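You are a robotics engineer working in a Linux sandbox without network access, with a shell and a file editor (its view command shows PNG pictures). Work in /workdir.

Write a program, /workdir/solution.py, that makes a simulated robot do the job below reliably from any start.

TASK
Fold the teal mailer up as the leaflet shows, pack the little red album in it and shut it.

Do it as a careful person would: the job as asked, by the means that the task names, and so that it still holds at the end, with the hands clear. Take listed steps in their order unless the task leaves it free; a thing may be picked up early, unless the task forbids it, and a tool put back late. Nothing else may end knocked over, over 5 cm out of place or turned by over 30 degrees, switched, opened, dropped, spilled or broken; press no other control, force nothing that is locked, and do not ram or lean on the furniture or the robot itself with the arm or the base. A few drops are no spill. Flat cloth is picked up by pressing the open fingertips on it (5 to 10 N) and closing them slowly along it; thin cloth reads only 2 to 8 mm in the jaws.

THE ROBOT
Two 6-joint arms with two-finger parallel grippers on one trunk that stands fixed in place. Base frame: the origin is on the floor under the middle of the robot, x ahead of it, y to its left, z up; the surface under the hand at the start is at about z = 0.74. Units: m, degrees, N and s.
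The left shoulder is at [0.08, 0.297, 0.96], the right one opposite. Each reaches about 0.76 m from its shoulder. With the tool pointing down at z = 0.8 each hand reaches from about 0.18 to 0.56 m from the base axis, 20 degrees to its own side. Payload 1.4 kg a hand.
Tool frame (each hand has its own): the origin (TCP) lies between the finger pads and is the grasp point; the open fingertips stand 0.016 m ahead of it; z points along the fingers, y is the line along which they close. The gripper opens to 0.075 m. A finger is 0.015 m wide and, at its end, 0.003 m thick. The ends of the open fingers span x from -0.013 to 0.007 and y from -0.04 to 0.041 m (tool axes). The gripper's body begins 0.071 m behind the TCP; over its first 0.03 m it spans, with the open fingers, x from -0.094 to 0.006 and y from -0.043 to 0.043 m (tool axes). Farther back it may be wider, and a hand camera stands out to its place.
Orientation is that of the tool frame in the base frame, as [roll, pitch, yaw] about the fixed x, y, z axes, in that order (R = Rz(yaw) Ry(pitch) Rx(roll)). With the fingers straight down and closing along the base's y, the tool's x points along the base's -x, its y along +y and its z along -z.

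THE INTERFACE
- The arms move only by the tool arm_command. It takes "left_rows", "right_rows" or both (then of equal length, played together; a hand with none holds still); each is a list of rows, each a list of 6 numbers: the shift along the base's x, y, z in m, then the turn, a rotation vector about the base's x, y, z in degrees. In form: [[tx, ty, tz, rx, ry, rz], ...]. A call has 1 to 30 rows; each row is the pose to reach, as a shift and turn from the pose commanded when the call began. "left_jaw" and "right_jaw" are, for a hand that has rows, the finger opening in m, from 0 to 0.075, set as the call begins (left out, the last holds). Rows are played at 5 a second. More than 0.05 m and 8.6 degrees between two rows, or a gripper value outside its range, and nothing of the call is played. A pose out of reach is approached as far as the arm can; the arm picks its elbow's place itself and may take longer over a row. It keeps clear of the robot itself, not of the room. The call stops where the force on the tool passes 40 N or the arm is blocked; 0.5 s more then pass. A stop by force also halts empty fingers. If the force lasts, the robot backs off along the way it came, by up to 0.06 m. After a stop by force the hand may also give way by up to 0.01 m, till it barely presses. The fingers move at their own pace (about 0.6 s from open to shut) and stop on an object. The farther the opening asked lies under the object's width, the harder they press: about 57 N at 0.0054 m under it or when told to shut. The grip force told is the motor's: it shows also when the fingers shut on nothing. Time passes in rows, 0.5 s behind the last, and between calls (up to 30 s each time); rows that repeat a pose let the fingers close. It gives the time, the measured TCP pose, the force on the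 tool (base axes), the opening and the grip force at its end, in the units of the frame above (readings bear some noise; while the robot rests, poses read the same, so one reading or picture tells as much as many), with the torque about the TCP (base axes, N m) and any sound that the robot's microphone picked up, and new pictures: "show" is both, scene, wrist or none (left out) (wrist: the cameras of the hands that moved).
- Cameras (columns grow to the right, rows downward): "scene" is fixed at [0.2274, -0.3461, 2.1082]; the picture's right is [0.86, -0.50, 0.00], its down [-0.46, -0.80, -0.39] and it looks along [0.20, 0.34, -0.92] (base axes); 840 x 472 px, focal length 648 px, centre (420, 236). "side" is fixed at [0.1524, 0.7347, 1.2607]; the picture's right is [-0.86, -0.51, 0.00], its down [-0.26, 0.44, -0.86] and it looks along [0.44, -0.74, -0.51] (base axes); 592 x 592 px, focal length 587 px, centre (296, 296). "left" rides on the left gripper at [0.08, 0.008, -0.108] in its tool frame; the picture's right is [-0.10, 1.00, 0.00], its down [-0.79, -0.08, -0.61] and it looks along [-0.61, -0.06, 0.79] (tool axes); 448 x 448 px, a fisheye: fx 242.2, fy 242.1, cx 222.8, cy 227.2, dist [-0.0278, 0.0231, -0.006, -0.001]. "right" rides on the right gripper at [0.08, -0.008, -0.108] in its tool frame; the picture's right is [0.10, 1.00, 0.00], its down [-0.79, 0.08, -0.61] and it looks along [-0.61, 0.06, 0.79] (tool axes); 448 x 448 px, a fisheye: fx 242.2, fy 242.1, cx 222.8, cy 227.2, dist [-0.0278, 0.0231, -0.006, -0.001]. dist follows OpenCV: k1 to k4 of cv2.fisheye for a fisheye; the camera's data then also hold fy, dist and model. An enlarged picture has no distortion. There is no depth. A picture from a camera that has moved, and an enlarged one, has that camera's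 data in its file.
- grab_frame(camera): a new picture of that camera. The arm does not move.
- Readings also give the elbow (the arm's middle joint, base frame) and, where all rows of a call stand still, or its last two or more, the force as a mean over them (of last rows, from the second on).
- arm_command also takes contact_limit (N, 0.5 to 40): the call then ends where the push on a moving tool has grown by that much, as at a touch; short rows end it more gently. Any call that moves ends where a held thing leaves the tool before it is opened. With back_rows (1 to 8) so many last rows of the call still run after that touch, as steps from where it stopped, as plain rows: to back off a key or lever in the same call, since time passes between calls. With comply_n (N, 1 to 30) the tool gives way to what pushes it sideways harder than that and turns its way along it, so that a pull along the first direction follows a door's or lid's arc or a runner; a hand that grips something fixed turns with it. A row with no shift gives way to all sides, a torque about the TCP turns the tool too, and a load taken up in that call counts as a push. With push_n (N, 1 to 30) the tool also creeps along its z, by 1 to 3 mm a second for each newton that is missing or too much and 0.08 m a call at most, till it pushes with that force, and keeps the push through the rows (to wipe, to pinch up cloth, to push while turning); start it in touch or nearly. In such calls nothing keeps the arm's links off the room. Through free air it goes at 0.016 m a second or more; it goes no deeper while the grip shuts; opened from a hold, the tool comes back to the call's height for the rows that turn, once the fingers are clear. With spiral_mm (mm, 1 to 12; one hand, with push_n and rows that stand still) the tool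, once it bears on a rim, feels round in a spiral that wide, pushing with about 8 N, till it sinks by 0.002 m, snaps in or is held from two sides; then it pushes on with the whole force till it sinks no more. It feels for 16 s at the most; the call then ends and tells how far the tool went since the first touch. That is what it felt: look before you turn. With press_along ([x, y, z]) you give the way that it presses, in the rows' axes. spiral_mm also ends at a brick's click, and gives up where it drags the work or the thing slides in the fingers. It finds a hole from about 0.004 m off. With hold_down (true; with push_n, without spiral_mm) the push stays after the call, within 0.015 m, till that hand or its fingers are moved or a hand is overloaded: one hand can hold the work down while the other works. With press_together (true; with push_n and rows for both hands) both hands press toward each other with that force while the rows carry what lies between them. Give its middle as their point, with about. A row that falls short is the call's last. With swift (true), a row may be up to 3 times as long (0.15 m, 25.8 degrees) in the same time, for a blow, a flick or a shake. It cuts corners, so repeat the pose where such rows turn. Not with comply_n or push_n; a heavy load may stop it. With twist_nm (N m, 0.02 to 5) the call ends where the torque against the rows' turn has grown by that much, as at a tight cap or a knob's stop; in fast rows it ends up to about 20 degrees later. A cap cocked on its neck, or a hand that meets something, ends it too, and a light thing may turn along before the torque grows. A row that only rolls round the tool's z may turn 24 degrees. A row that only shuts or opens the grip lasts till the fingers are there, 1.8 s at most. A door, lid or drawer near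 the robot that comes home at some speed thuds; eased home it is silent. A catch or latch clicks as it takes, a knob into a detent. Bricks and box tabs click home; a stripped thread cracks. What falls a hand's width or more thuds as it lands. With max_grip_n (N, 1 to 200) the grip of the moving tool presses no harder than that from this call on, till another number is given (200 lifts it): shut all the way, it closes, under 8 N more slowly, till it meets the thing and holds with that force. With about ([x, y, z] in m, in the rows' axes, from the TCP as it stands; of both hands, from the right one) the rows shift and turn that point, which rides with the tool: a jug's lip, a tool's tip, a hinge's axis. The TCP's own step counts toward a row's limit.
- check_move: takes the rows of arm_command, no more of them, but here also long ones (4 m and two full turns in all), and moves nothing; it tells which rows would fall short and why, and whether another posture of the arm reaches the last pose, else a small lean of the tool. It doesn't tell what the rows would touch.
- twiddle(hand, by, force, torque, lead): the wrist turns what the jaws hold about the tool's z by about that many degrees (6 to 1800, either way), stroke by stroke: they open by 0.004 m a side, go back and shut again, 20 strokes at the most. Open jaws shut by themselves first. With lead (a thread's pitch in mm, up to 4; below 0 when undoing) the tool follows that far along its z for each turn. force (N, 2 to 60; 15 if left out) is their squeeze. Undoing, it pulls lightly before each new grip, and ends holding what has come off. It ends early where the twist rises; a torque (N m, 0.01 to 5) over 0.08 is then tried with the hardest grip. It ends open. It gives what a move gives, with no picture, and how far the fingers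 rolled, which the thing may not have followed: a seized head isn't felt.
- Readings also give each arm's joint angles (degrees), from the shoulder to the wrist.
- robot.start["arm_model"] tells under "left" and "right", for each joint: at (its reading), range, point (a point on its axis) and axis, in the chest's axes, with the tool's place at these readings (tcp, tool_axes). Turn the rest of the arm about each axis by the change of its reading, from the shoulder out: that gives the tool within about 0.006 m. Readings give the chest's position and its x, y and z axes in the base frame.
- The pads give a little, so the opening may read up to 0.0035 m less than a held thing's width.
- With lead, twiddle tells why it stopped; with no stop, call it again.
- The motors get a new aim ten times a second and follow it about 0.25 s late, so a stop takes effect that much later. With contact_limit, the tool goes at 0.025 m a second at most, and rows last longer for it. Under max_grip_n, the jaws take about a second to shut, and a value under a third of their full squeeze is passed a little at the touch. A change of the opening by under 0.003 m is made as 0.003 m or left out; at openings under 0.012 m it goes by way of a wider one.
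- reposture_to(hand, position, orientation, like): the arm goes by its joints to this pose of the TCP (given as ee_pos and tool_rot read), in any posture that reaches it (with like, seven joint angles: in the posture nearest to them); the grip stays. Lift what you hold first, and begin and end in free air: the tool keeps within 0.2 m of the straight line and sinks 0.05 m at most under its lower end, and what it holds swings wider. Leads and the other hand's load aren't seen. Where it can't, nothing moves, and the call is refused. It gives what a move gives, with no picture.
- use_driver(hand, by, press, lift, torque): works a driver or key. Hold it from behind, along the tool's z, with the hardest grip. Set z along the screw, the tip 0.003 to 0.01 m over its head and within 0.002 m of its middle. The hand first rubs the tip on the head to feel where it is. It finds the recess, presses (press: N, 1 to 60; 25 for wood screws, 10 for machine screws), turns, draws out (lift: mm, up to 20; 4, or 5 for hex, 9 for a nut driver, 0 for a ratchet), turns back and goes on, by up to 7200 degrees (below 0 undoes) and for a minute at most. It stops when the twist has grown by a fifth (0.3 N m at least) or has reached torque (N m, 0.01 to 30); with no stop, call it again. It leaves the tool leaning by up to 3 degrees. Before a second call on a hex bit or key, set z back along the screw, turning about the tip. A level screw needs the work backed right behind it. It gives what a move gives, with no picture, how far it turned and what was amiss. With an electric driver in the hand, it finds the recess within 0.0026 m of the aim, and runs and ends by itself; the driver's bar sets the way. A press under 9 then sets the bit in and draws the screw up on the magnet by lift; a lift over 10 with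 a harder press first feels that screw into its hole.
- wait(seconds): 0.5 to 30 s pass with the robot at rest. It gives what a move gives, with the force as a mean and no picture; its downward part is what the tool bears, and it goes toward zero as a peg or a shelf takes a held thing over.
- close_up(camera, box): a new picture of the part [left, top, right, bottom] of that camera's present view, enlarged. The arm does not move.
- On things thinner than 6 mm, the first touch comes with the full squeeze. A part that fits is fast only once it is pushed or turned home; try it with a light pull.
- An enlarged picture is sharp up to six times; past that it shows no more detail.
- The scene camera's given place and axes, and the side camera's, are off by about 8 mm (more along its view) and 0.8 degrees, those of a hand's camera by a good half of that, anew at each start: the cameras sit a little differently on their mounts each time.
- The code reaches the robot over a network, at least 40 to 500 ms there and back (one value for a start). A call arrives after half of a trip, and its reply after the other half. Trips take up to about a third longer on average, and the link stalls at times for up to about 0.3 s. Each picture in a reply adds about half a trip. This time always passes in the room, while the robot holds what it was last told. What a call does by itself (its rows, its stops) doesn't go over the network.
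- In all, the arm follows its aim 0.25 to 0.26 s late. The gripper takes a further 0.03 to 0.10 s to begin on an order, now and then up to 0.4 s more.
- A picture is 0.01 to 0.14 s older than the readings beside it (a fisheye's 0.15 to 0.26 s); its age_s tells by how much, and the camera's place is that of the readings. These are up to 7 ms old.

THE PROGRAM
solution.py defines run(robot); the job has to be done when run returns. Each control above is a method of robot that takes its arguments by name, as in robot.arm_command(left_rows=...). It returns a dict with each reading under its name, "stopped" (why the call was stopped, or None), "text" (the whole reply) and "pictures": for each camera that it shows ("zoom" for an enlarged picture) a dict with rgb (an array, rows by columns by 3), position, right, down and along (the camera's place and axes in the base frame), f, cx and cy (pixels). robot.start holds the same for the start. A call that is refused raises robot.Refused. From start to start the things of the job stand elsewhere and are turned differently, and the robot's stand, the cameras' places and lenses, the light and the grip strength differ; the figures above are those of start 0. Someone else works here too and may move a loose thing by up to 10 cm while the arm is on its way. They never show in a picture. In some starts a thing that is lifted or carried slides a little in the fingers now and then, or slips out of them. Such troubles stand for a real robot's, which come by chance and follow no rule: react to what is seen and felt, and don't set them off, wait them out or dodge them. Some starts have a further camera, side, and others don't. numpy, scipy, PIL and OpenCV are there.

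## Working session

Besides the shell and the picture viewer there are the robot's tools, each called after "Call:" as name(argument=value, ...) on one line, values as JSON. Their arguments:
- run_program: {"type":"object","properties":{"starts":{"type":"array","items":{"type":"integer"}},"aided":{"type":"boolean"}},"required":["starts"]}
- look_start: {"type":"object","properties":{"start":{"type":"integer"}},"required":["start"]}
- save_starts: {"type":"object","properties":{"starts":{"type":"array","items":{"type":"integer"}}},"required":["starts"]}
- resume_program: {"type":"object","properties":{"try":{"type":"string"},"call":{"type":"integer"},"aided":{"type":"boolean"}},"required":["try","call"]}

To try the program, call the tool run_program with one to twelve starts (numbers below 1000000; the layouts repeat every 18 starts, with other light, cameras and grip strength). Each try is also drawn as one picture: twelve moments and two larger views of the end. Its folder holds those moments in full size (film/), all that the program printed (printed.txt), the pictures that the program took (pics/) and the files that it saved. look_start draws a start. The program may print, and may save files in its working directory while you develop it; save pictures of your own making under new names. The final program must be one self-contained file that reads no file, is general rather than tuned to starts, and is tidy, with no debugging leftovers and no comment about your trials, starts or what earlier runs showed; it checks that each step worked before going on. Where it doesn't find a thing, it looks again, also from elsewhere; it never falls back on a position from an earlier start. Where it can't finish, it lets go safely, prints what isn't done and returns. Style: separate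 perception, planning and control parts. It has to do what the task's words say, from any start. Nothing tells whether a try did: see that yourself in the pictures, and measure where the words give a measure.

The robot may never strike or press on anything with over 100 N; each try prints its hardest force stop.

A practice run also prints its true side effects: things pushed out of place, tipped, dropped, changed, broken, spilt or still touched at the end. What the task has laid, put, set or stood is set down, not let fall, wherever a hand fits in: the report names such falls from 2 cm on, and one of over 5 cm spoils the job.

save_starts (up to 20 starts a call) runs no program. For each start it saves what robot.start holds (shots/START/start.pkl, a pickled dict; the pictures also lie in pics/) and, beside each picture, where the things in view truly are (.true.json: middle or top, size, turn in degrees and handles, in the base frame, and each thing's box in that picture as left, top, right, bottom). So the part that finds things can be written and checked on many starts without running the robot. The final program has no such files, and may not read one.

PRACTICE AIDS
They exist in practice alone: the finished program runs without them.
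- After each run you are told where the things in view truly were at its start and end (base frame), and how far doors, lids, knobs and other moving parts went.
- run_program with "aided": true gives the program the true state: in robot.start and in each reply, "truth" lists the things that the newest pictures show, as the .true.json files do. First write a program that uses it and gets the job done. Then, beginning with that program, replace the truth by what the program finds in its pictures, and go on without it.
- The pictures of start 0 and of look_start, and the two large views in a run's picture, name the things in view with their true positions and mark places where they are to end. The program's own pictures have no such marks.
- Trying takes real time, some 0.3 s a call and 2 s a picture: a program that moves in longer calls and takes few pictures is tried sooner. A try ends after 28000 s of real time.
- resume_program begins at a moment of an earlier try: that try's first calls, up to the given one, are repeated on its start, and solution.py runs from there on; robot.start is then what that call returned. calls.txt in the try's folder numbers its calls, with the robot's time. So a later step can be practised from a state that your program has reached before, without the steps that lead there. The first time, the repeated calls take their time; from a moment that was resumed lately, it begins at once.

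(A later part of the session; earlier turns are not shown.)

View /tmp/a.png

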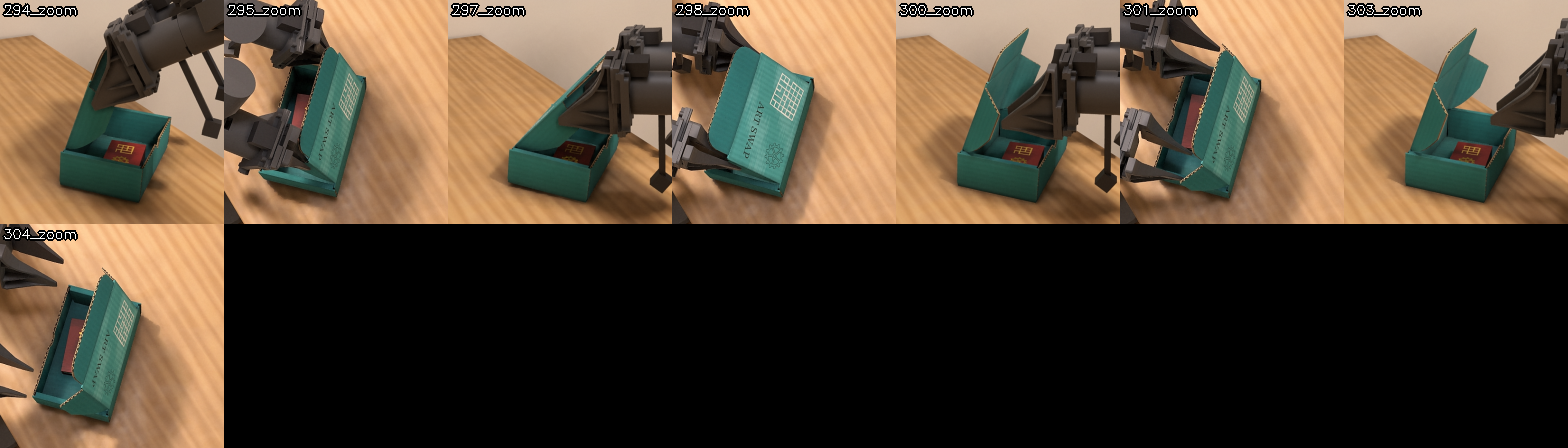

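```bash
cd /workdir; ls; ls dev; wc -l dev/*.py; cat solution.py; cat dev/lib.py
```

```text
dev
pics
runs
shots
solution.py
start0
__pycache__
box.py
dry.py
geom.py
kin.py
lag.py
lib.py
mont.py
ops.py
plan.py
rect.py
rect2.py
rect3.py
rect4.py
show.sh
   30 dev/box.py
   45 dev/dry.py
   27 dev/geom.py
   60 dev/kin.py
    9 dev/lag.py
  128 dev/lib.py
   18 dev/mont.py
  210 dev/ops.py
   29 dev/plan.py
   32 dev/rect.py
   17 dev/rect2.py
   11 dev/rect3.py
   18 dev/rect4.py
  634 total
import sys; sys.path.insert(0,'/workdir/dev')
from ops import *
def run(robot):
    b=Bot(robot,('050_start14',230)); b.mailer()
    b.shape=dict(bw=90,fw=89,lbe=90,lfe=90,low=90,lwt=90,liw=90,rfe=90,rbe=90,row=90,rwt=90,riw=90)
    twist(b)
    l=38 if DRY(b) else ang(b,'lid'); b.shape.update(llw=90,rlw=90,l=l)
    if l<28: return
    rim(b,'left'); sync(b); b.mark('rim'); tuck_in(b,l)
import numpy as np, pickle, copy
from kin import *
import box
np.set_printoptions(precision=4,suppress=True,linewidth=200)
HANDS=('left','right'); SIDE=dict(left=-1,right=1); OTHER=dict(left='right',right='left')
PLAY=np.array([0.25,1.3,0.85,0.55,0.42,0.45])
KP=np.array([80,80,80,10,10,10.])
TIP=np.array([-0.002,0,0.0155])
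LOG=open('notes.txt','a')
def note(*a): print(*a,file=LOG,flush=True)
def tool(lean,toward,xdir):
    """fingers down, leaning by `lean` deg so that they point toward azimuth `toward`; tool x along azimuth xdir before leaning"""
    d=Rz(toward)[:,0]; return rv(np.cross(d,[0,0,1.])*lean)@frame([0,0,-1],Rz(xdir)[:,0])
def mtool(h,lean,toward,xdir):
    """as tool for the right hand, mirrored for the left"""
    return tool(lean,toward,xdir) if h=='right' else tool(lean,180-toward,180-xdir)
ab=lambda k:''.join(w[0] for w in k.split())
KEEP=('cmd','des','ff','truth','c','yaw','M','shape','jaw','mem')
class Bot:
    def __init__(s,robot,state=None):
        s.robot=robot; s.r=robot.start; s.truth={}; s.log=[]; s.n=0; s.shape={}; s.mem={}; s.quiet=False
        s.cams={k:{a:b for a,b in v.items() if a!='rgb'}|{'size':v['rgb'].shape[:2]} for k,v in robot.start.get('pictures',{}).items()}
        s.cmd={h:s.pose(h) for h in HANDS}; s.des=dict(s.cmd); s.ff={h:np.zeros(3) for h in HANDS}; s.jaw={h:0.075 for h in HANDS}
        s.take(s.r)
        if state:
            L,s.cams=pickle.load(open(f'/workdir/runs/{state[0]}/log.pkl','rb'))
            s.log=L=[e for e in L if e['n']<=state[1]]; s.n=state[1]
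            for k in KEEP: setattr(s,k,copy.deepcopy(L[-1][k]))
            s.r=[x for x in L if 'left_ee_pos' in x['r']][-1]['r']
        else: s.mailer()
    def take(s,r):
        if 'left_ee_pos' in r: s.r=r
        for t in r.get('truth',[]) or []:
            s.truth[t['name'].replace('teal mailer ','')]=dict(t,n=s.n)
        return r
    def call(s,name,**k):
        s.n+=1
        r=s.take(getattr(s.robot,name)(**k))
        if r.get('stopped') and name=='arm_command':
            for h in HANDS:
                s.cmd[h]=s.pose(h); s.des[h]=s.pose(h); s.ff[h]=np.zeros(3)
        s.log.append(dict(n=s.n,name=name,r={a:b for a,b in r.items() if a not in('pictures','truth')})); s.save()
        return r
    def save(s):
        s.log[-1].update({k:copy.deepcopy(getattr(s,k)) for k in KEEP}); pickle.dump((s.log,s.cams),open('log.pkl','wb'))
    def mark(s,name): s.save(); note(f'=== {name} at call {s.n}')
    def pose(s,h): return np.array(s.r[h+'_ee_pos']),rpy(s.r[h+'_tool_rot'])
    def force(s,h): return s.M.T@np.array(s.r[h+'_contact_force'])
    def mailer(s):
        m=s.truth['teal mailer']; s.place(m['centre'],m['yaw'])
    def place(s,c,yaw): s.c=np.array([*c[:2],0.74]); s.yaw=yaw; s.M=Rz(yaw)
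    def P(s,x,y,z,R=None,tip=TIP,F=(0,0,0)):
        """pose with the fingertip at mailer coordinates (mm), R in mailer axes"""
        R=s.M@R; return s.c+s.M@np.array([x,y,z])/1000-R@tip,R,s.M@np.array(F,float)
    def loc(s,h,tip=TIP):
        p,R=s.pose(h); return s.M.T@(p+R@tip-s.c)*1000
    def say(s,tag,h,tip=TIP):
        p,R=s.pose(h); e=s.M.T@(p-s.des[h][0])*1000
        note(f"[{s.n}] {tag} {h[0]} {s.loc(h,tip).round(1)} e={e.round()} F={s.force(h).round()} w={s.r[h+'_grip_width']*1000:.1f}",(s.r['stopped'] or '')[:30])
    def go(s,left=None,right=None,step=0.025,turn=6,hold=2,jaw={},ramp=0,**k):
        """waypoints (p,R) or (p,R,F): F is the force to exert (base axes) at the fingertip"""
        full=lambda w:(w[0],w[1],np.asarray(w[2],float) if len(w)>2 else np.zeros(3))
        paths={h:[full(x) for x in (w if isinstance(w,list) else [w])] for h,w in (('left',left),('right',right)) if w is not None}
        for h in jaw: paths.setdefault(h,[(*s.des[h],s.ff[h])]); s.jaw[h]=jaw[h]
        n=max(len(w) for w in paths.values()); rows={h:[] for h in paths}; cur={h:(*s.des[h],s.ff[h]) for h in paths}
        for i in range(n):
            tg={h:w[min(i,len(w)-1)] for h,w in paths.items()}
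            m=max(1,int(np.ceil(max(max(np.linalg.norm(tg[h][0]-cur[h][0])/step,np.linalg.norm(logR(tg[h][1]@cur[h][1].T))/turn,np.linalg.norm(tg[h][2]-cur[h][2])/3.0) for h in paths)-1e-6)))
            for h in paths:
                v=logR(tg[h][1]@cur[h][1].T)
                rows[h]+=[(cur[h][0]+(tg[h][0]-cur[h][0])*j/m,rv(v*j/m)@cur[h][1],cur[h][2]+(tg[h][2]-cur[h][2])*j/m) for j in range(1,m+1)]
            cur=tg
        cmds={}
        for h in paths:
            rows[h]+=[rows[h][-1]]*(hold+3*bool(ramp))
            q0=ik(h,*s.des[h]); cmds[h]=[]; sg=np.array(s.mem.get('sg'+h,np.zeros(6))); last=s.cmd[h]
            for p,R,F in rows[h]:
                q=ik(h,p,R)
                if margin(h,p,R)<0: raise RuntimeError(f'reach {h} after call {s.n}: {(s.M.T@(p-s.c)*1000).round()} q={q}')
                d=q-q0; sg=np.where(np.abs(d)>0.02,np.sign(d),sg)
                _,_,pts,axs=fk(h,q); tau=np.cross(axs,p+R@s.mem.get('at'+h,TIP)-pts)@F
                c=fk(h,q+PLAY*sg+np.degrees(tau/KP)+s.mem.get('bias'+h,0))[:2]
                dp=c[0]-last[0]; dv=logR(c[1]@last[1].T)
                c=(last[0]+dp*min(1,0.049/(np.linalg.norm(dp)+1e-9)),rv(dv*min(1,8.4/(np.linalg.norm(dv)+1e-9)))@last[1])
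                cmds[h].append(c); last=c; q0=q
            s.mem['sg'+h]=sg
            if ramp:
                (p0,R0),(p1,R1)=s.cmd[h],cmds[h][-1]; v=logR(R1@R0.T)
                cmds[h]=[(p0+(p1-p0)*t,rv(v*t)@R0) for t in np.linspace(0,1,ramp+1)[1:]]+[cmds[h][-1]]*hold; rows[h]=[rows[h][-1]]*len(cmds[h])
        N=len(next(iter(rows.values()))); show=k.pop('show',None)
        for a in range(0,N,30):
            kw=dict(k)
            for h in paths:
                p0,R0=s.cmd[h]; kw[h+'_rows']=[[float(x) for x in np.r_[p-p0,logR(R@R0.T)]] for p,R in cmds[h][a:a+30]]
                if h in jaw: kw[h+'_jaw']=jaw[h]
                s.cmd[h]=cmds[h][a:a+30][-1]; s.des[h]=rows[h][a:a+30][-1][:2]; s.ff[h]=rows[h][a:a+30][-1][2]
            s.plan={h:rows[h][a:a+30] for h in paths}
            if show and a+30>=N: kw['show']=show
            r=s.call('arm_command',**kw)
            extra=[l for l in r['text'].split('\n') if l and not any(l.startswith(x) for x in ('time','left_','right_','chest','left joints allow','right joints allow','stops so far'))]
            if extra: note('   !',s.n,extra)
            if r['stopped']: break
        return r
    def settle(s,*hs,n=2,tol=0.0025):
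        for i in range(n):
            todo=[h for h in hs if np.linalg.norm(s.pose(h)[0]-s.des[h][0])>tol or np.linalg.norm(logR(s.pose(h)[1]@s.des[h][1].T))>1.5]
            note('    settle',*[(h[0],(s.M.T@(s.pose(h)[0]-s.des[h][0])*1000).round(1),(ik(h,*s.pose(h))-ik(h,*s.des[h])).round(1),s.mem['sg'+h].astype(int)) for h in hs])
            if not todo: return
            for h in todo:
                e=ik(h,*s.pose(h))-ik(h,*s.des[h]); big=np.abs(e)>0.15
                s.mem['sg'+h]=np.where(big,-np.sign(e),s.mem['sg'+h]); s.mem['bias'+h]=np.clip(s.mem.get('bias'+h,0)-0.8*e*big,-2,2)
            s.go(**{h:s.des[h] for h in todo})
        note('    settled',*[(h[0],(s.M.T@(s.pose(h)[0]-s.des[h][0])*1000).round(1),(ik(h,*s.pose(h))-ik(h,*s.des[h])).round(1)) for h in hs])
    def do(s,h,way,jaw=None,**k): return s.go(**{h:way},jaw={} if jaw is None else {h:jaw},**k)
    def zoom(s,cam,P,half):
        c=s.cams[cam]; P=s.c+s.M@np.array(P)/1000; half/=1000
        d=P-c['position']; z=d@c['along']; u=c['cx']+c['f']*(d@c['right'])/z; v=c['cy']+c['f']*(d@c['down'])/z
        w=c['f']*half/z; H,W=c['size']
        return s.call('close_up',camera=cam,box=[int(max(0,u-w)),int(max(0,v-w)),int(min(W,u+w)),int(min(H,v+w))])
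    def angles(s,since=None):
        m=s.truth['teal mailer']; since=s.n if since is None else since
        note('      ',' '.join(f"{ab(k)}={v['now']:.0f}" for k,v in sorted(s.truth.items()) if 'now' in v and v['n']>=since and abs(v['now'])>1.4), (s.M.T@(m['centre']-s.c)*1000).round() if m['n']>=since else '-',round(m['yaw']-s.yaw),m['tilt'])
    def look(s,P=(0,30,20),half=170,cams=('side','scene')):
        n=s.n+1
        for c in cams: s.zoom(c,P,half)
        s.angles(n)
    def wrist(s,h,half=70,c=(223,195)):
        s.call('close_up',camera=h,box=[c[0]-half,c[1]-half,c[0]+half,c[1]+half]); s.angles()
```

```bash
cd /workdir; cat dev/ops.py
```

```text
from lib import *
DRY=lambda b:type(b.robot).__name__=='Fake'
WORK=(np.array([0.38,0.07]),-80.)
def drag(b):
    spots={'left':(-125,-20),'right':(115,-40)}
    R={h:b.M@mtool(h,25,160,-60) for h in HANDS}
    def pose(h,z,c,yaw,F):
        p=np.array([*c,0.74])+Rz(yaw)@np.array([*spots[h],z])/1000
        out=np.degrees(np.arctan2(*(p-BASE[h])[1::-1])); R=tool(20,out,out+180)
        return p-R@TIP,R,np.array(F,float)
    c,yaw=b.c[:2].copy(),b.yaw
    b.go(**{h:pose(h,70,c,yaw,(0,0,0)) for h in HANDS},jaw=dict(left=0,right=0))
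    b.go(**{h:[pose(h,3,c,yaw,(0,0,0)),pose(h,3,c,yaw,(0,0,-8))] for h in HANDS},step=0.012)
    for h in HANDS: b.say('press',h)
    n=int(max(np.linalg.norm(WORK[0]-c)/0.02,abs(WORK[1]-yaw)/8))+1
    way={}
    for h in HANDS:
        ps=[pose(h,3,c+(WORK[0]-c)*t,yaw+(WORK[1]-yaw)*t,(0,0,-8)) for t in np.linspace(0,1,n+1)]
        way[h]=[(p[0],p[1],p[2]+3.5*unit((p[0]-o[0])*[1,1,0])) for o,p in zip(ps,ps[1:])]
    b.place(*WORK); b.go(**way,step=0.01)
    for h in HANDS: b.say('dragged',h)
    b.go(**{h:[pose(h,3,*WORK,(0,0,-4)),pose(h,60,*WORK,(0,0,0))] for h in HANDS},step=0.012)
    b.look(cams=('scene',)); b.mailer(); b.mark('drag')
def press(b,h,x,y,R,F=14,z=3):
    b.do(h,b.P(x,y,z+45,R),jaw=0.0); b.do(h,[b.P(x,y,z,R),b.P(x,y,z,R,F=(0,0,-F))],step=0.012); b.mem['hold'+h]=(x,y,z,R); b.say('hold',h)
def unpress(b,h,up=45):
    x,y,z,R=b.mem['hold'+h]; b.do(h,[b.P(x,y,z,R),b.P(x,y,z+up,R)],step=0.015)



def az(v): return np.degrees(np.arctan2(v[1],v[0]))
def park(b,h):
    p=np.array([0.30,-0.25 if h=='right' else 0.37,0.90]); a=az(p-BASE[h])
    b.do(h,(p,tool(0,0,a+180)),step=0.04,turn=8,hold=0)
cs=lambda a:(np.cos(np.radians(a)),np.sin(np.radians(a)))
def pad(W): return np.array([-0.002,W/2,0.016])
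def flap_pose(b,lean,W):
    R=tool(lean,0,-90)
    return lambda d,z,f=0,n=0:b.P(-d,0,z,R,pad(W),(f,0,-n))
def slide(b,P,W,a,e,F):
    h='left'; b.mem['at'+h]=pad(W)
    b.do(h,P(a,30),jaw=W); b.do(h,[P(a,0),P(a,0,0,9)],step=0.01); b.say('stand',h,pad(W))
    z0=b.loc(h,pad(W))[2]
    b.do(h,P(e,z0,F,9),step=0.004)
    b.do(h,P(e,z0,F,1),ramp=12); b.say('ramp',h,pad(W))
    b.do(h,P(e,z0+4,F),ramp=10); b.say('ramp',h,pad(W))
    return z0
def flap_up(b):
    h='left'; W=0.04; P=flap_pose(b,12,W); F=6; look=lambda:b.look((-180,0,25),70,('side',))
    press(b,'right',-30,0,tool(40,190,280),F=13)
    z0=slide(b,P,W,214,204,F); d=-b.loc(h,pad(W))[0]
    arc=lambda t:P(d+58*(cs(t)[0]-1),z0+60*cs(t)[1],F*cs(t)[0],F*cs(t)[1])
    b.do(h,[arc(t) for t in (15,30,45,55,65)],step=0.004,hold=6); b.say('arc',h,pad(W)); look()
    b.do(h,[P(d-33,z0+58),P(d-20,z0+66),P(230,60)],step=0.01); look(); b.mark('flap_up')
def flap_pinch(b):
    h='left'; W=0.04; P=flap_pose(b,52,W); look=lambda:b.look((-180,0,25),70,('side',)); b.mem.pop('at'+h)
    b.do(h,[P(222,25),P(208,8),P(178,8)],step=0.01,turn=8); b.say('scoop',h,pad(W))
    b.do(h,flap_pose(b,52,0.003)(173,18),jaw=0.0,ramp=3,hold=3); b.say('pinch',h); look(); b.mark('flap_pinch')
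def wall_R(h,th,g): return rv([90-th,0,0])@mtool(h,g,180,0)
def wall_grip(b,h,th,x,g,F=(0,0,0),v=41,back=0):
    c,s=cs(th); R=wall_R(h,th,g)
    return b.P(x,-59-v*c,1.5+v*s,R,np.array([0,0,back/1000]),F)
def front(b):
    h='right'; unpress(b,h,30); RR=wall_R(h,50,35)
    b.do(h,[b.P(120,-60,110,tool(40,150,0)),b.P(35,-78,72,RR,TIP+[0,0,0.05])],jaw=0.07)
    b.do('left',b.P(-172,0,96,rv([-20,0,0])@tool(55,0,-90)),step=0.012); b.look((-30,-30,50),170); b.mark('lifted')
    b.do(h,b.P(35,-78,72,RR),step=0.012); b.do(h,b.P(35,-78,72,RR),jaw=0.0,hold=4); b.say('pinch',h); b.look((-30,-30,50),170)
    b.do('left',b.P(-172,0,96,rv([-20,0,0])@tool(55,0,-90)),jaw=0.04)
    b.go(left=[b.P(-235,0,120,tool(50,0,-90))],right=[wall_grip(b,h,65,44,35)],step=0.012)
    b.do(h,[wall_grip(b,h,t,44,35,(0,0,-2)) for t in (80,105)]); b.say('fold',h); b.look((0,-40,30),150)
    b.do(h,[wall_grip(b,h,t,44,35) for t in (80,55)]); b.do(h,wall_grip(b,h,55,44,35),jaw=0.03,hold=3); b.look((0,-40,30),150); b.mark('front')
def back_grip(b,th,u,v,g,F=(0,0,0),back=0,pitch=0,lift=0):
    """left hand on the back wall's corner or ear; th is the crease angle, pitch that of the base about the front hinge"""
    c,s=cs(th); V=np.array([0,c,s]); X=np.array([1.,0,0]); cg,sg=cs(g); T=rv([pitch,0,0]); o=np.array([0,-59,1.5])
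    p=T@(np.array([-u,59,1.5])+v*V-o)+o+[0,0,lift]
    return b.P(*p,T@frame(sg*X-cg*V,cg*X+sg*V),TIP+[0,0,back/1000],F)
def swing_grip(b,beta,th,x=44,g=35,v=41,F=(0,0,0)):
    """right hand on the front wall, the base raised by beta about the back hinge"""
    c,s=cs(th); T=rv([-beta,0,0]); o=np.array([0,59,1.5])
    return b.P(*(T@(np.array([x,-59-v*c,1.5+v*s])-o)+o),T@wall_R('right',th,g),np.zeros(3),F)
def swing(b):
    h='right'; V=35; G=lambda be,th,**k:swing_grip(b,be,th,v=V,**k)
    b.do('left',b.P(-172,0,96,rv([-20,0,0])@tool(55,0,-90)),jaw=0.04)
    b.do('left',b.P(-235,0,120,tool(50,0,-90)),hold=0); b.place((0.36,0.04),-85)
    b.do(h,G(25,28),step=0.012); b.look((0,20,30),170,('scene',)); b.mark('tilted')
    RL=tool(30,-35,175)
    b.do('left',b.P(-150,70,130,RL),jaw=0.0,hold=0)
    press(b,'left',-75,88,RL,F=13)
    b.do(h,[G(50,28),G(70,25),G(78,22)],step=0.012,hold=6); b.say('swing',h); b.look((0,40,50),150)
    b.do(h,[G(60,25),G(42,28)],step=0.012); unpress(b,'left'); b.do('left',b.P(-170,70,130,RL),hold=0); b.look((0,40,50),170); b.mark('swung')
    b.do(h,[G(20,35),G(0,50)],step=0.012); b.look((0,40,50),170); b.mark('lowered')
def wing_grip(b,ph,g,side,u=103,v=122,F=(0,0,0),back=0):
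    """left hand on the left lid wing, the lid in line with the back wall at elevation ph"""
    c,s=cs(ph); V=np.array([0,c,s]); X=np.array([1.,0,0]); cg,sg=cs(g)
    return b.P(*(np.array([-u,59,1.5])+v*V),frame(sg*X-cg*V,side*(cg*X+sg*V)),np.array([0,0,back/1000]),F)
def carry(b,c,yaw,poses,n=None):
    """waypoints that take the mailer to c,yaw while poses(t) changes the grips"""
    c0,y0=b.c[:2].copy(),b.yaw; n=n or int(max(abs(yaw-y0)/10,np.linalg.norm(np.array(c)-c0)/0.03))+1; way={}
    for t in np.linspace(0,1,n+1)[1:]:
        b.place(c0+(np.array(c)-c0)*t,y0+(yaw-y0)*t)
        for h,w in poses(t).items(): way.setdefault(h,[]).append(w)
    return way
def back_over(b):
    V=35; G=lambda be,th,F=(0,0,0):swing_grip(b,be,th,v=V,F=F); Wg=lambda ph,**k:wing_grip(b,ph,55,-1,**k)
    look=lambda:b.look((0,30,70),190)
    b.go(**carry(b,(0.35,0.03),-55,lambda t:dict(right=G(0,76)))); look(); b.mark('turned')
    b.do('left',Wg(33,back=70),jaw=0.07,turn=8); b.do('left',Wg(33),step=0.012); b.do('left',Wg(33),jaw=0.0,hold=4); b.say('wing','left'); look(); b.mark('wing')
    def push(ph,along,normal): c,s=cs(ph); return np.array([0,-along*c-normal*s,-along*s+normal*c])
    b.go(**carry(b,(0.35,0.03),-80,lambda t:dict(left=Wg(33+57*t,F=push(33+57*t,3,t)),right=G(0,76)),6),step=0.015)
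    b.go(**carry(b,(0.35,0.03),-80,lambda t:dict(left=Wg(90+23*t,F=push(90+23*t,3,1+1.5*t)),right=G(43*t,76-38*t,(0,4*t,0))),4),step=0.012,hold=4); b.say('over','left'); b.say('over','right'); look()
    b.call('wait',seconds=30); b.call('wait',seconds=30); look(); b.mark('back_over')
    b.go(**carry(b,(0.35,0.03),-80,lambda t:dict(left=Wg(113-15*t),right=G(43-43*t,38+42*t)),4),step=0.015)
    b.do('left',Wg(94),jaw=0.07,ramp=3); b.do('left',Wg(92,back=60)); look(); b.mark('walls')
def ear(b,h,s,th,end=128,rho=38,v=25):
    """push an ear over; s=-1 front, +1 back"""
    k=SIDE[h]; c,sn=cs(th)
    def P(a,F=0,up=0,r=rho):
        t=np.clip(a,0,140)*0.3; R=mtool(h,50,180,0) if s<0 else mtool(h,50,180-t,270-t)
        u,n=r*cs(a)[0],r*cs(a)[1]; t=np.array([-k*cs(a)[1],-s*cs(a)[0],0])
        return b.P(k*(90+u),s*(59+v*c-n*sn),1.5+v*sn+n*c+up,R,F=F*t)
    b.do(h,[P(-25,0,45,85),P(-25,0,5,72),P(-30,0,0,47)],jaw=0.0,hold=0,turn=8)
    b.do(h,[P(a,max(0,a)/end*1.5) for a in np.linspace(0,end,8)],step=0.012,hold=2); b.call('wait',seconds=15); b.say('ear',h); b.look((k*90,0,30),110,('side',) if k<0 else ('scene',))
    b.do(h,[P(100),P(65),P(50,0,10,60)],step=0.015,hold=0)
def nudge(b,h):
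    k=SIDE[h]; R=mtool(h,55,180,270); P=lambda x,y,z,F=0:b.P(k*x,y,z,R,F=(0,-F,0))
    b.do(h,[P(165,50,90),P(165,125,100),P(108,125,100)],hold=0); b.do(h,P(108,58,105,1),step=0.01); b.say('nudge',h); b.look((k*90,30,60),130,('scene',))
    b.do(h,[P(108,105,105),P(170,105,105),P(200,30,80)],hold=0)
def roll_R(h,lam,back=20): return rv([back,0,0])@mtool(h,lam,180,-90)
def turned(b,h,pt,vec,F=(0,0,0),base=None):
    p,R=base or b.des[h]; o=b.c+b.M@np.array(pt)/1000; T=rv(b.M@np.array(vec,float)); return o+T@(p-o),T@R,b.M@np.array(F,float)
def ang(b,k): return b.truth[k]['now']
def sync(b): b.look((0,0,30),200,('scene',)); b.mailer()
def set_wall(b,h,th,F=4):
    b.do(h,turned(b,h,(0,-59,1.5),(ang(b,'front wall')-th,0,0),(0,0,-F))); sync(b)
def roll(b,h,Y=-12,front=True):
    k=SIDE[h]; o=OTHER[h]; look=lambda:b.look((k*100,0,45),100,('scene',))
    def P(d,z,lam,W=0,F=(0,0)):
        R=roll_R(h,lam); lead=-np.sign(k*R[0,1])
        return b.P(k*d,Y,z,R,np.array([-0.002,lead*W/2000,0.016]),(k*F[0],0,F[1]))
    flat=b.des[o]
    b.go(**{h:[P(228,45,50),P(228,10,50)],o:turned(b,o,(-k*93,0,0),(0,-k*9,0))},jaw={h:0.0},turn=8,hold=0)
    b.do(h,P(172,14,50),step=0.012,hold=0)
    b.go(**{h:[P(93+85*cs(a)[0],1.5+85*cs(a)[1],50) for a in (20,35)],o:(*flat,np.array([0,0,-4.]))},step=0.012); sync(b)
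    if front: set_wall(b,o,88)
    b.do(h,[P(93+85*cs(a)[0],1.5+85*cs(a)[1],50) for a in (55,75,88)],step=0.012); look(); b.mailer()
    b.do(h,P(92,82,45,30),jaw=0.030,ramp=2); b.do(h,P(90,84,45,52),jaw=0.052,ramp=2); look(); b.mark('flap raised')
    b.do(h,[P(64,79,42,52,(-1,-1)),P(52,56,25,52,(-1,-2))],step=0.008); b.say('over',h); look()
    b.do(h,P(55,38,15,45,(0,-2)),jaw=0.045,step=0.008); b.say('down',h); look()
    b.do(h,P(55,16,0,42,(0,-1)),jaw=0.042,step=0.008); b.do(h,P(55,9,-3,42),hold=3); b.say('down',h); look(); b.mark('straddle')
    click(b,h,Y)
def side_grip(b,h,d,Y,z,lam,F=0,back=20): return b.P(SIDE[h]*d,Y,z,roll_R(h,lam,back),F=(0,0,-F))
def click(b,h,Y):
    P=lambda *a:side_grip(b,h,a[0],Y,*a[1:]); look=lambda:b.look((SIDE[h]*100,0,45),100,('scene',))
    b.do(h,P(88,10,-3),jaw=0.0,ramp=3,hold=6); b.say('squeeze',h); look()
    b.do(h,P(89,10,-3,12),hold=0,jaw=0.0,max_grip_n=15); b.do(h,P(90,9,-13,14),hold=3,turn=4); b.say('lever',h)
    b.do(h,P(90,9,-13),hold=0); b.do(h,P(90,12,-8),jaw=0.035,hold=3,max_grip_n=200); look(); b.mark('clicked')
def seat(b,h,Y=-10):
    b.do(h,side_grip(b,h,90,Y,72,0),hold=0); b.do(h,side_grip(b,h,90,Y,72,0),jaw=0.0,hold=3)
    b.do(h,[side_grip(b,h,90,Y,57,0),side_grip(b,h,90,Y,57,0,13)],step=0.008); b.say('top',h)
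    b.do(h,side_grip(b,h,90,Y,72,0)); sync(b); b.mark('seated')
def hold_side(b,h):
    G=lambda z,F=0:side_grip(b,h,90,-8,z,-2,F,back=42)
    b.do(h,G(72),jaw=0.04,hold=0); b.do(h,G(28),step=0.012); b.do(h,G(28),jaw=0.0,hold=4); b.do(h,G(28,8)); b.say('hold',h); sync(b)
def album(b):
    t=b.truth['little red album']; return np.array(t['centre'][:2]),t['yaw']
def slide_album(b,to):
    h='right'; c,_=album(b)
    def pose(c,z,F=(0,0,0)):
        d=c-BASE[h][:2]; a=az(d); R=tool(lean,a,a+180); return np.array([*c,0.74+z/1000])-R@TIP,R,np.array(F,float)
    r=max(np.linalg.norm(x-BASE[h][:2]) for x in (c,np.array(to))); lean=np.interp(r,[0.46,0.70],[10,62])
    b.do(h,pose(c,70),jaw=0.0,turn=8); b.do(h,[pose(c,22),pose(c,22,(0,0,-6))],step=0.012); b.say('on album',h)
    b.do(h,pose(np.array(to),22,(*(2.5*unit(to-c)),-6)),step=0.012); b.do(h,[pose(np.array(to),22),pose(np.array(to),90)],step=0.015)
    b.call('grab_frame',camera='scene')
    if DRY(b): b.truth['little red album']['centre']=[*to,0.75]
    note('   album',album(b))
def pack(b):
    h='right'; c,yaw=album(b)
    R=max((tool(0,0,yaw+s) for s in (90,-90)),key=lambda R:margin(h,np.array([*c,0.76]),R))
    G=lambda z:(np.array([*c,0.74+z/1000])-R@TIP,R)
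    b.do(h,G(70),jaw=0.075,turn=8); b.do(h,G(6),step=0.012); b.do(h,G(6),jaw=0.0,hold=6,max_grip_n=25); b.say('album',h)
    z=b.loc(h)[2]; Q=lambda z,F=0:b.P(0,-3,z,tool(0,0,0),F=(0,0,-F))
    b.do(h,[G(85),b.P(220,-10,85,tool(0,0,0)),Q(85)],turn=8); b.do(h,[Q(z+3),Q(z+3,4)],step=0.012); b.say('down',h)
    b.do(h,Q(z+3),jaw=0.064,hold=3); b.do(h,[Q(75),b.P(200,-20,110,tool(0,0,-20))],max_grip_n=200); sync(b); note('   album',(b.M.T@(b.truth['little red album']['centre']-b.c)*1000).round()); b.mark('packed')
def lid_axes(l): c,s=cs(l); return np.array([0,59,54.8]),np.array([0,-s,c]),np.array([0,-c,-s])
def wing_pinch(b,h,w,l=0,U=28,V=80,g=42,back=0):
    k=SIDE[h]; o,v,n=lid_axes(l); X=np.array([k,0,0.]); u=X*cs(w)[0]+n*cs(w)[1]; cg,sg=cs(g)
    return b.P(*(o+82*X+V*v+U*u),frame(-cg*v-sg*u,cg*u-sg*v),np.array([0,0,back/1000]))
def twist(b,end=38):
    W=lambda *a,**k:{h:wing_pinch(b,h,*a,**k) for h in HANDS}; look=lambda:b.look((0,20,90),170)
    b.go(**W(0,back=70),jaw=dict(left=0.05,right=0.05),turn=8,hold=0); b.go(**W(0),step=0.015); b.settle(*HANDS); b.go(**W(0),jaw=dict(left=0,right=0),hold=4)
    for h in HANDS: b.say('wing',h)
    b.go(**carry(b,(0.45,0.0),-90,lambda t:W(0)),step=0.012); look(); b.mark('carried')
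    b.go(**{h:[wing_pinch(b,h,w,l) for w,l in ((20,0),(40,3),(60,7),(80,11),(96,15))] for h in HANDS},turn=7); look()
    b.go(**{h:[wing_pinch(b,h,96,l) for l in (23,31,end)] for h in HANDS},turn=4); look()
    b.mark('swung'); b.go(**W(93,end),jaw=dict(left=0.036,right=0.036),hold=3); look(); b.go(**W(90,end,back=60),step=0.015); look(); b.mailer(); b.mark('wings in')
def rim(b,h,F=12):
    R=mtool(h,62,180,270); k=SIDE[h]
    b.do(h,[b.P(k*150,-40,120,R),b.P(k*89,-25,75,R)],jaw=0.0,turn=8,hold=0); b.do(h,[b.P(k*89,-25,58,R),b.P(k*89,-25,58,R,F=(0,0,-F))],step=0.01); b.say('rim',h)
def tuck_push(b,t,l,s,F=0,x=0):
    o,v,n=lid_axes(l); d=v*cs(t)[0]+n*cs(t)[1]; m=-v*cs(t)[1]+n*cs(t)[0]
    return b.P(*(o+114.4*v+s*d-4*m+[x,0,0]),tool(np.interp(t+l,[50,170],[15,50]),120,-60),F=F*m)
def tuck_in(b,l0,l=56):
    h='right'; look=lambda:b.look((0,-20,70),130)
    p,R,_=tuck_push(b,-40,l0,40); b.do(h,[b.P(140,-30,210,b.M.T@R),(p,R)],turn=8,hold=0,jaw=0.0)
    b.do(h,[tuck_push(b,0,a,34,1) for a in np.linspace(l0,l,3)],step=0.008); look(); b.mailer()
    b.do(h,[tuck_push(b,t,l,34,1+t/60) for t in (15,30,45)],step=0.008); look()
    b.do(h,[tuck_push(b,t,l,33,1+t/60) for t in (60,80)],step=0.008); look()
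    b.do(h,[tuck_push(b,t,l,31,3) for t in (100,118)],step=0.008); look(); b.mark('tuck folded')
    b.do(h,[tuck_push(b,115,a,28,3) for a in np.linspace(l,77,4)[1:]],step=0.008); b.say('tuck',h); look()
    b.do(h,b.P(0,-95,85,tool(45,120,-60))); look(); b.mark('tuck in')
```

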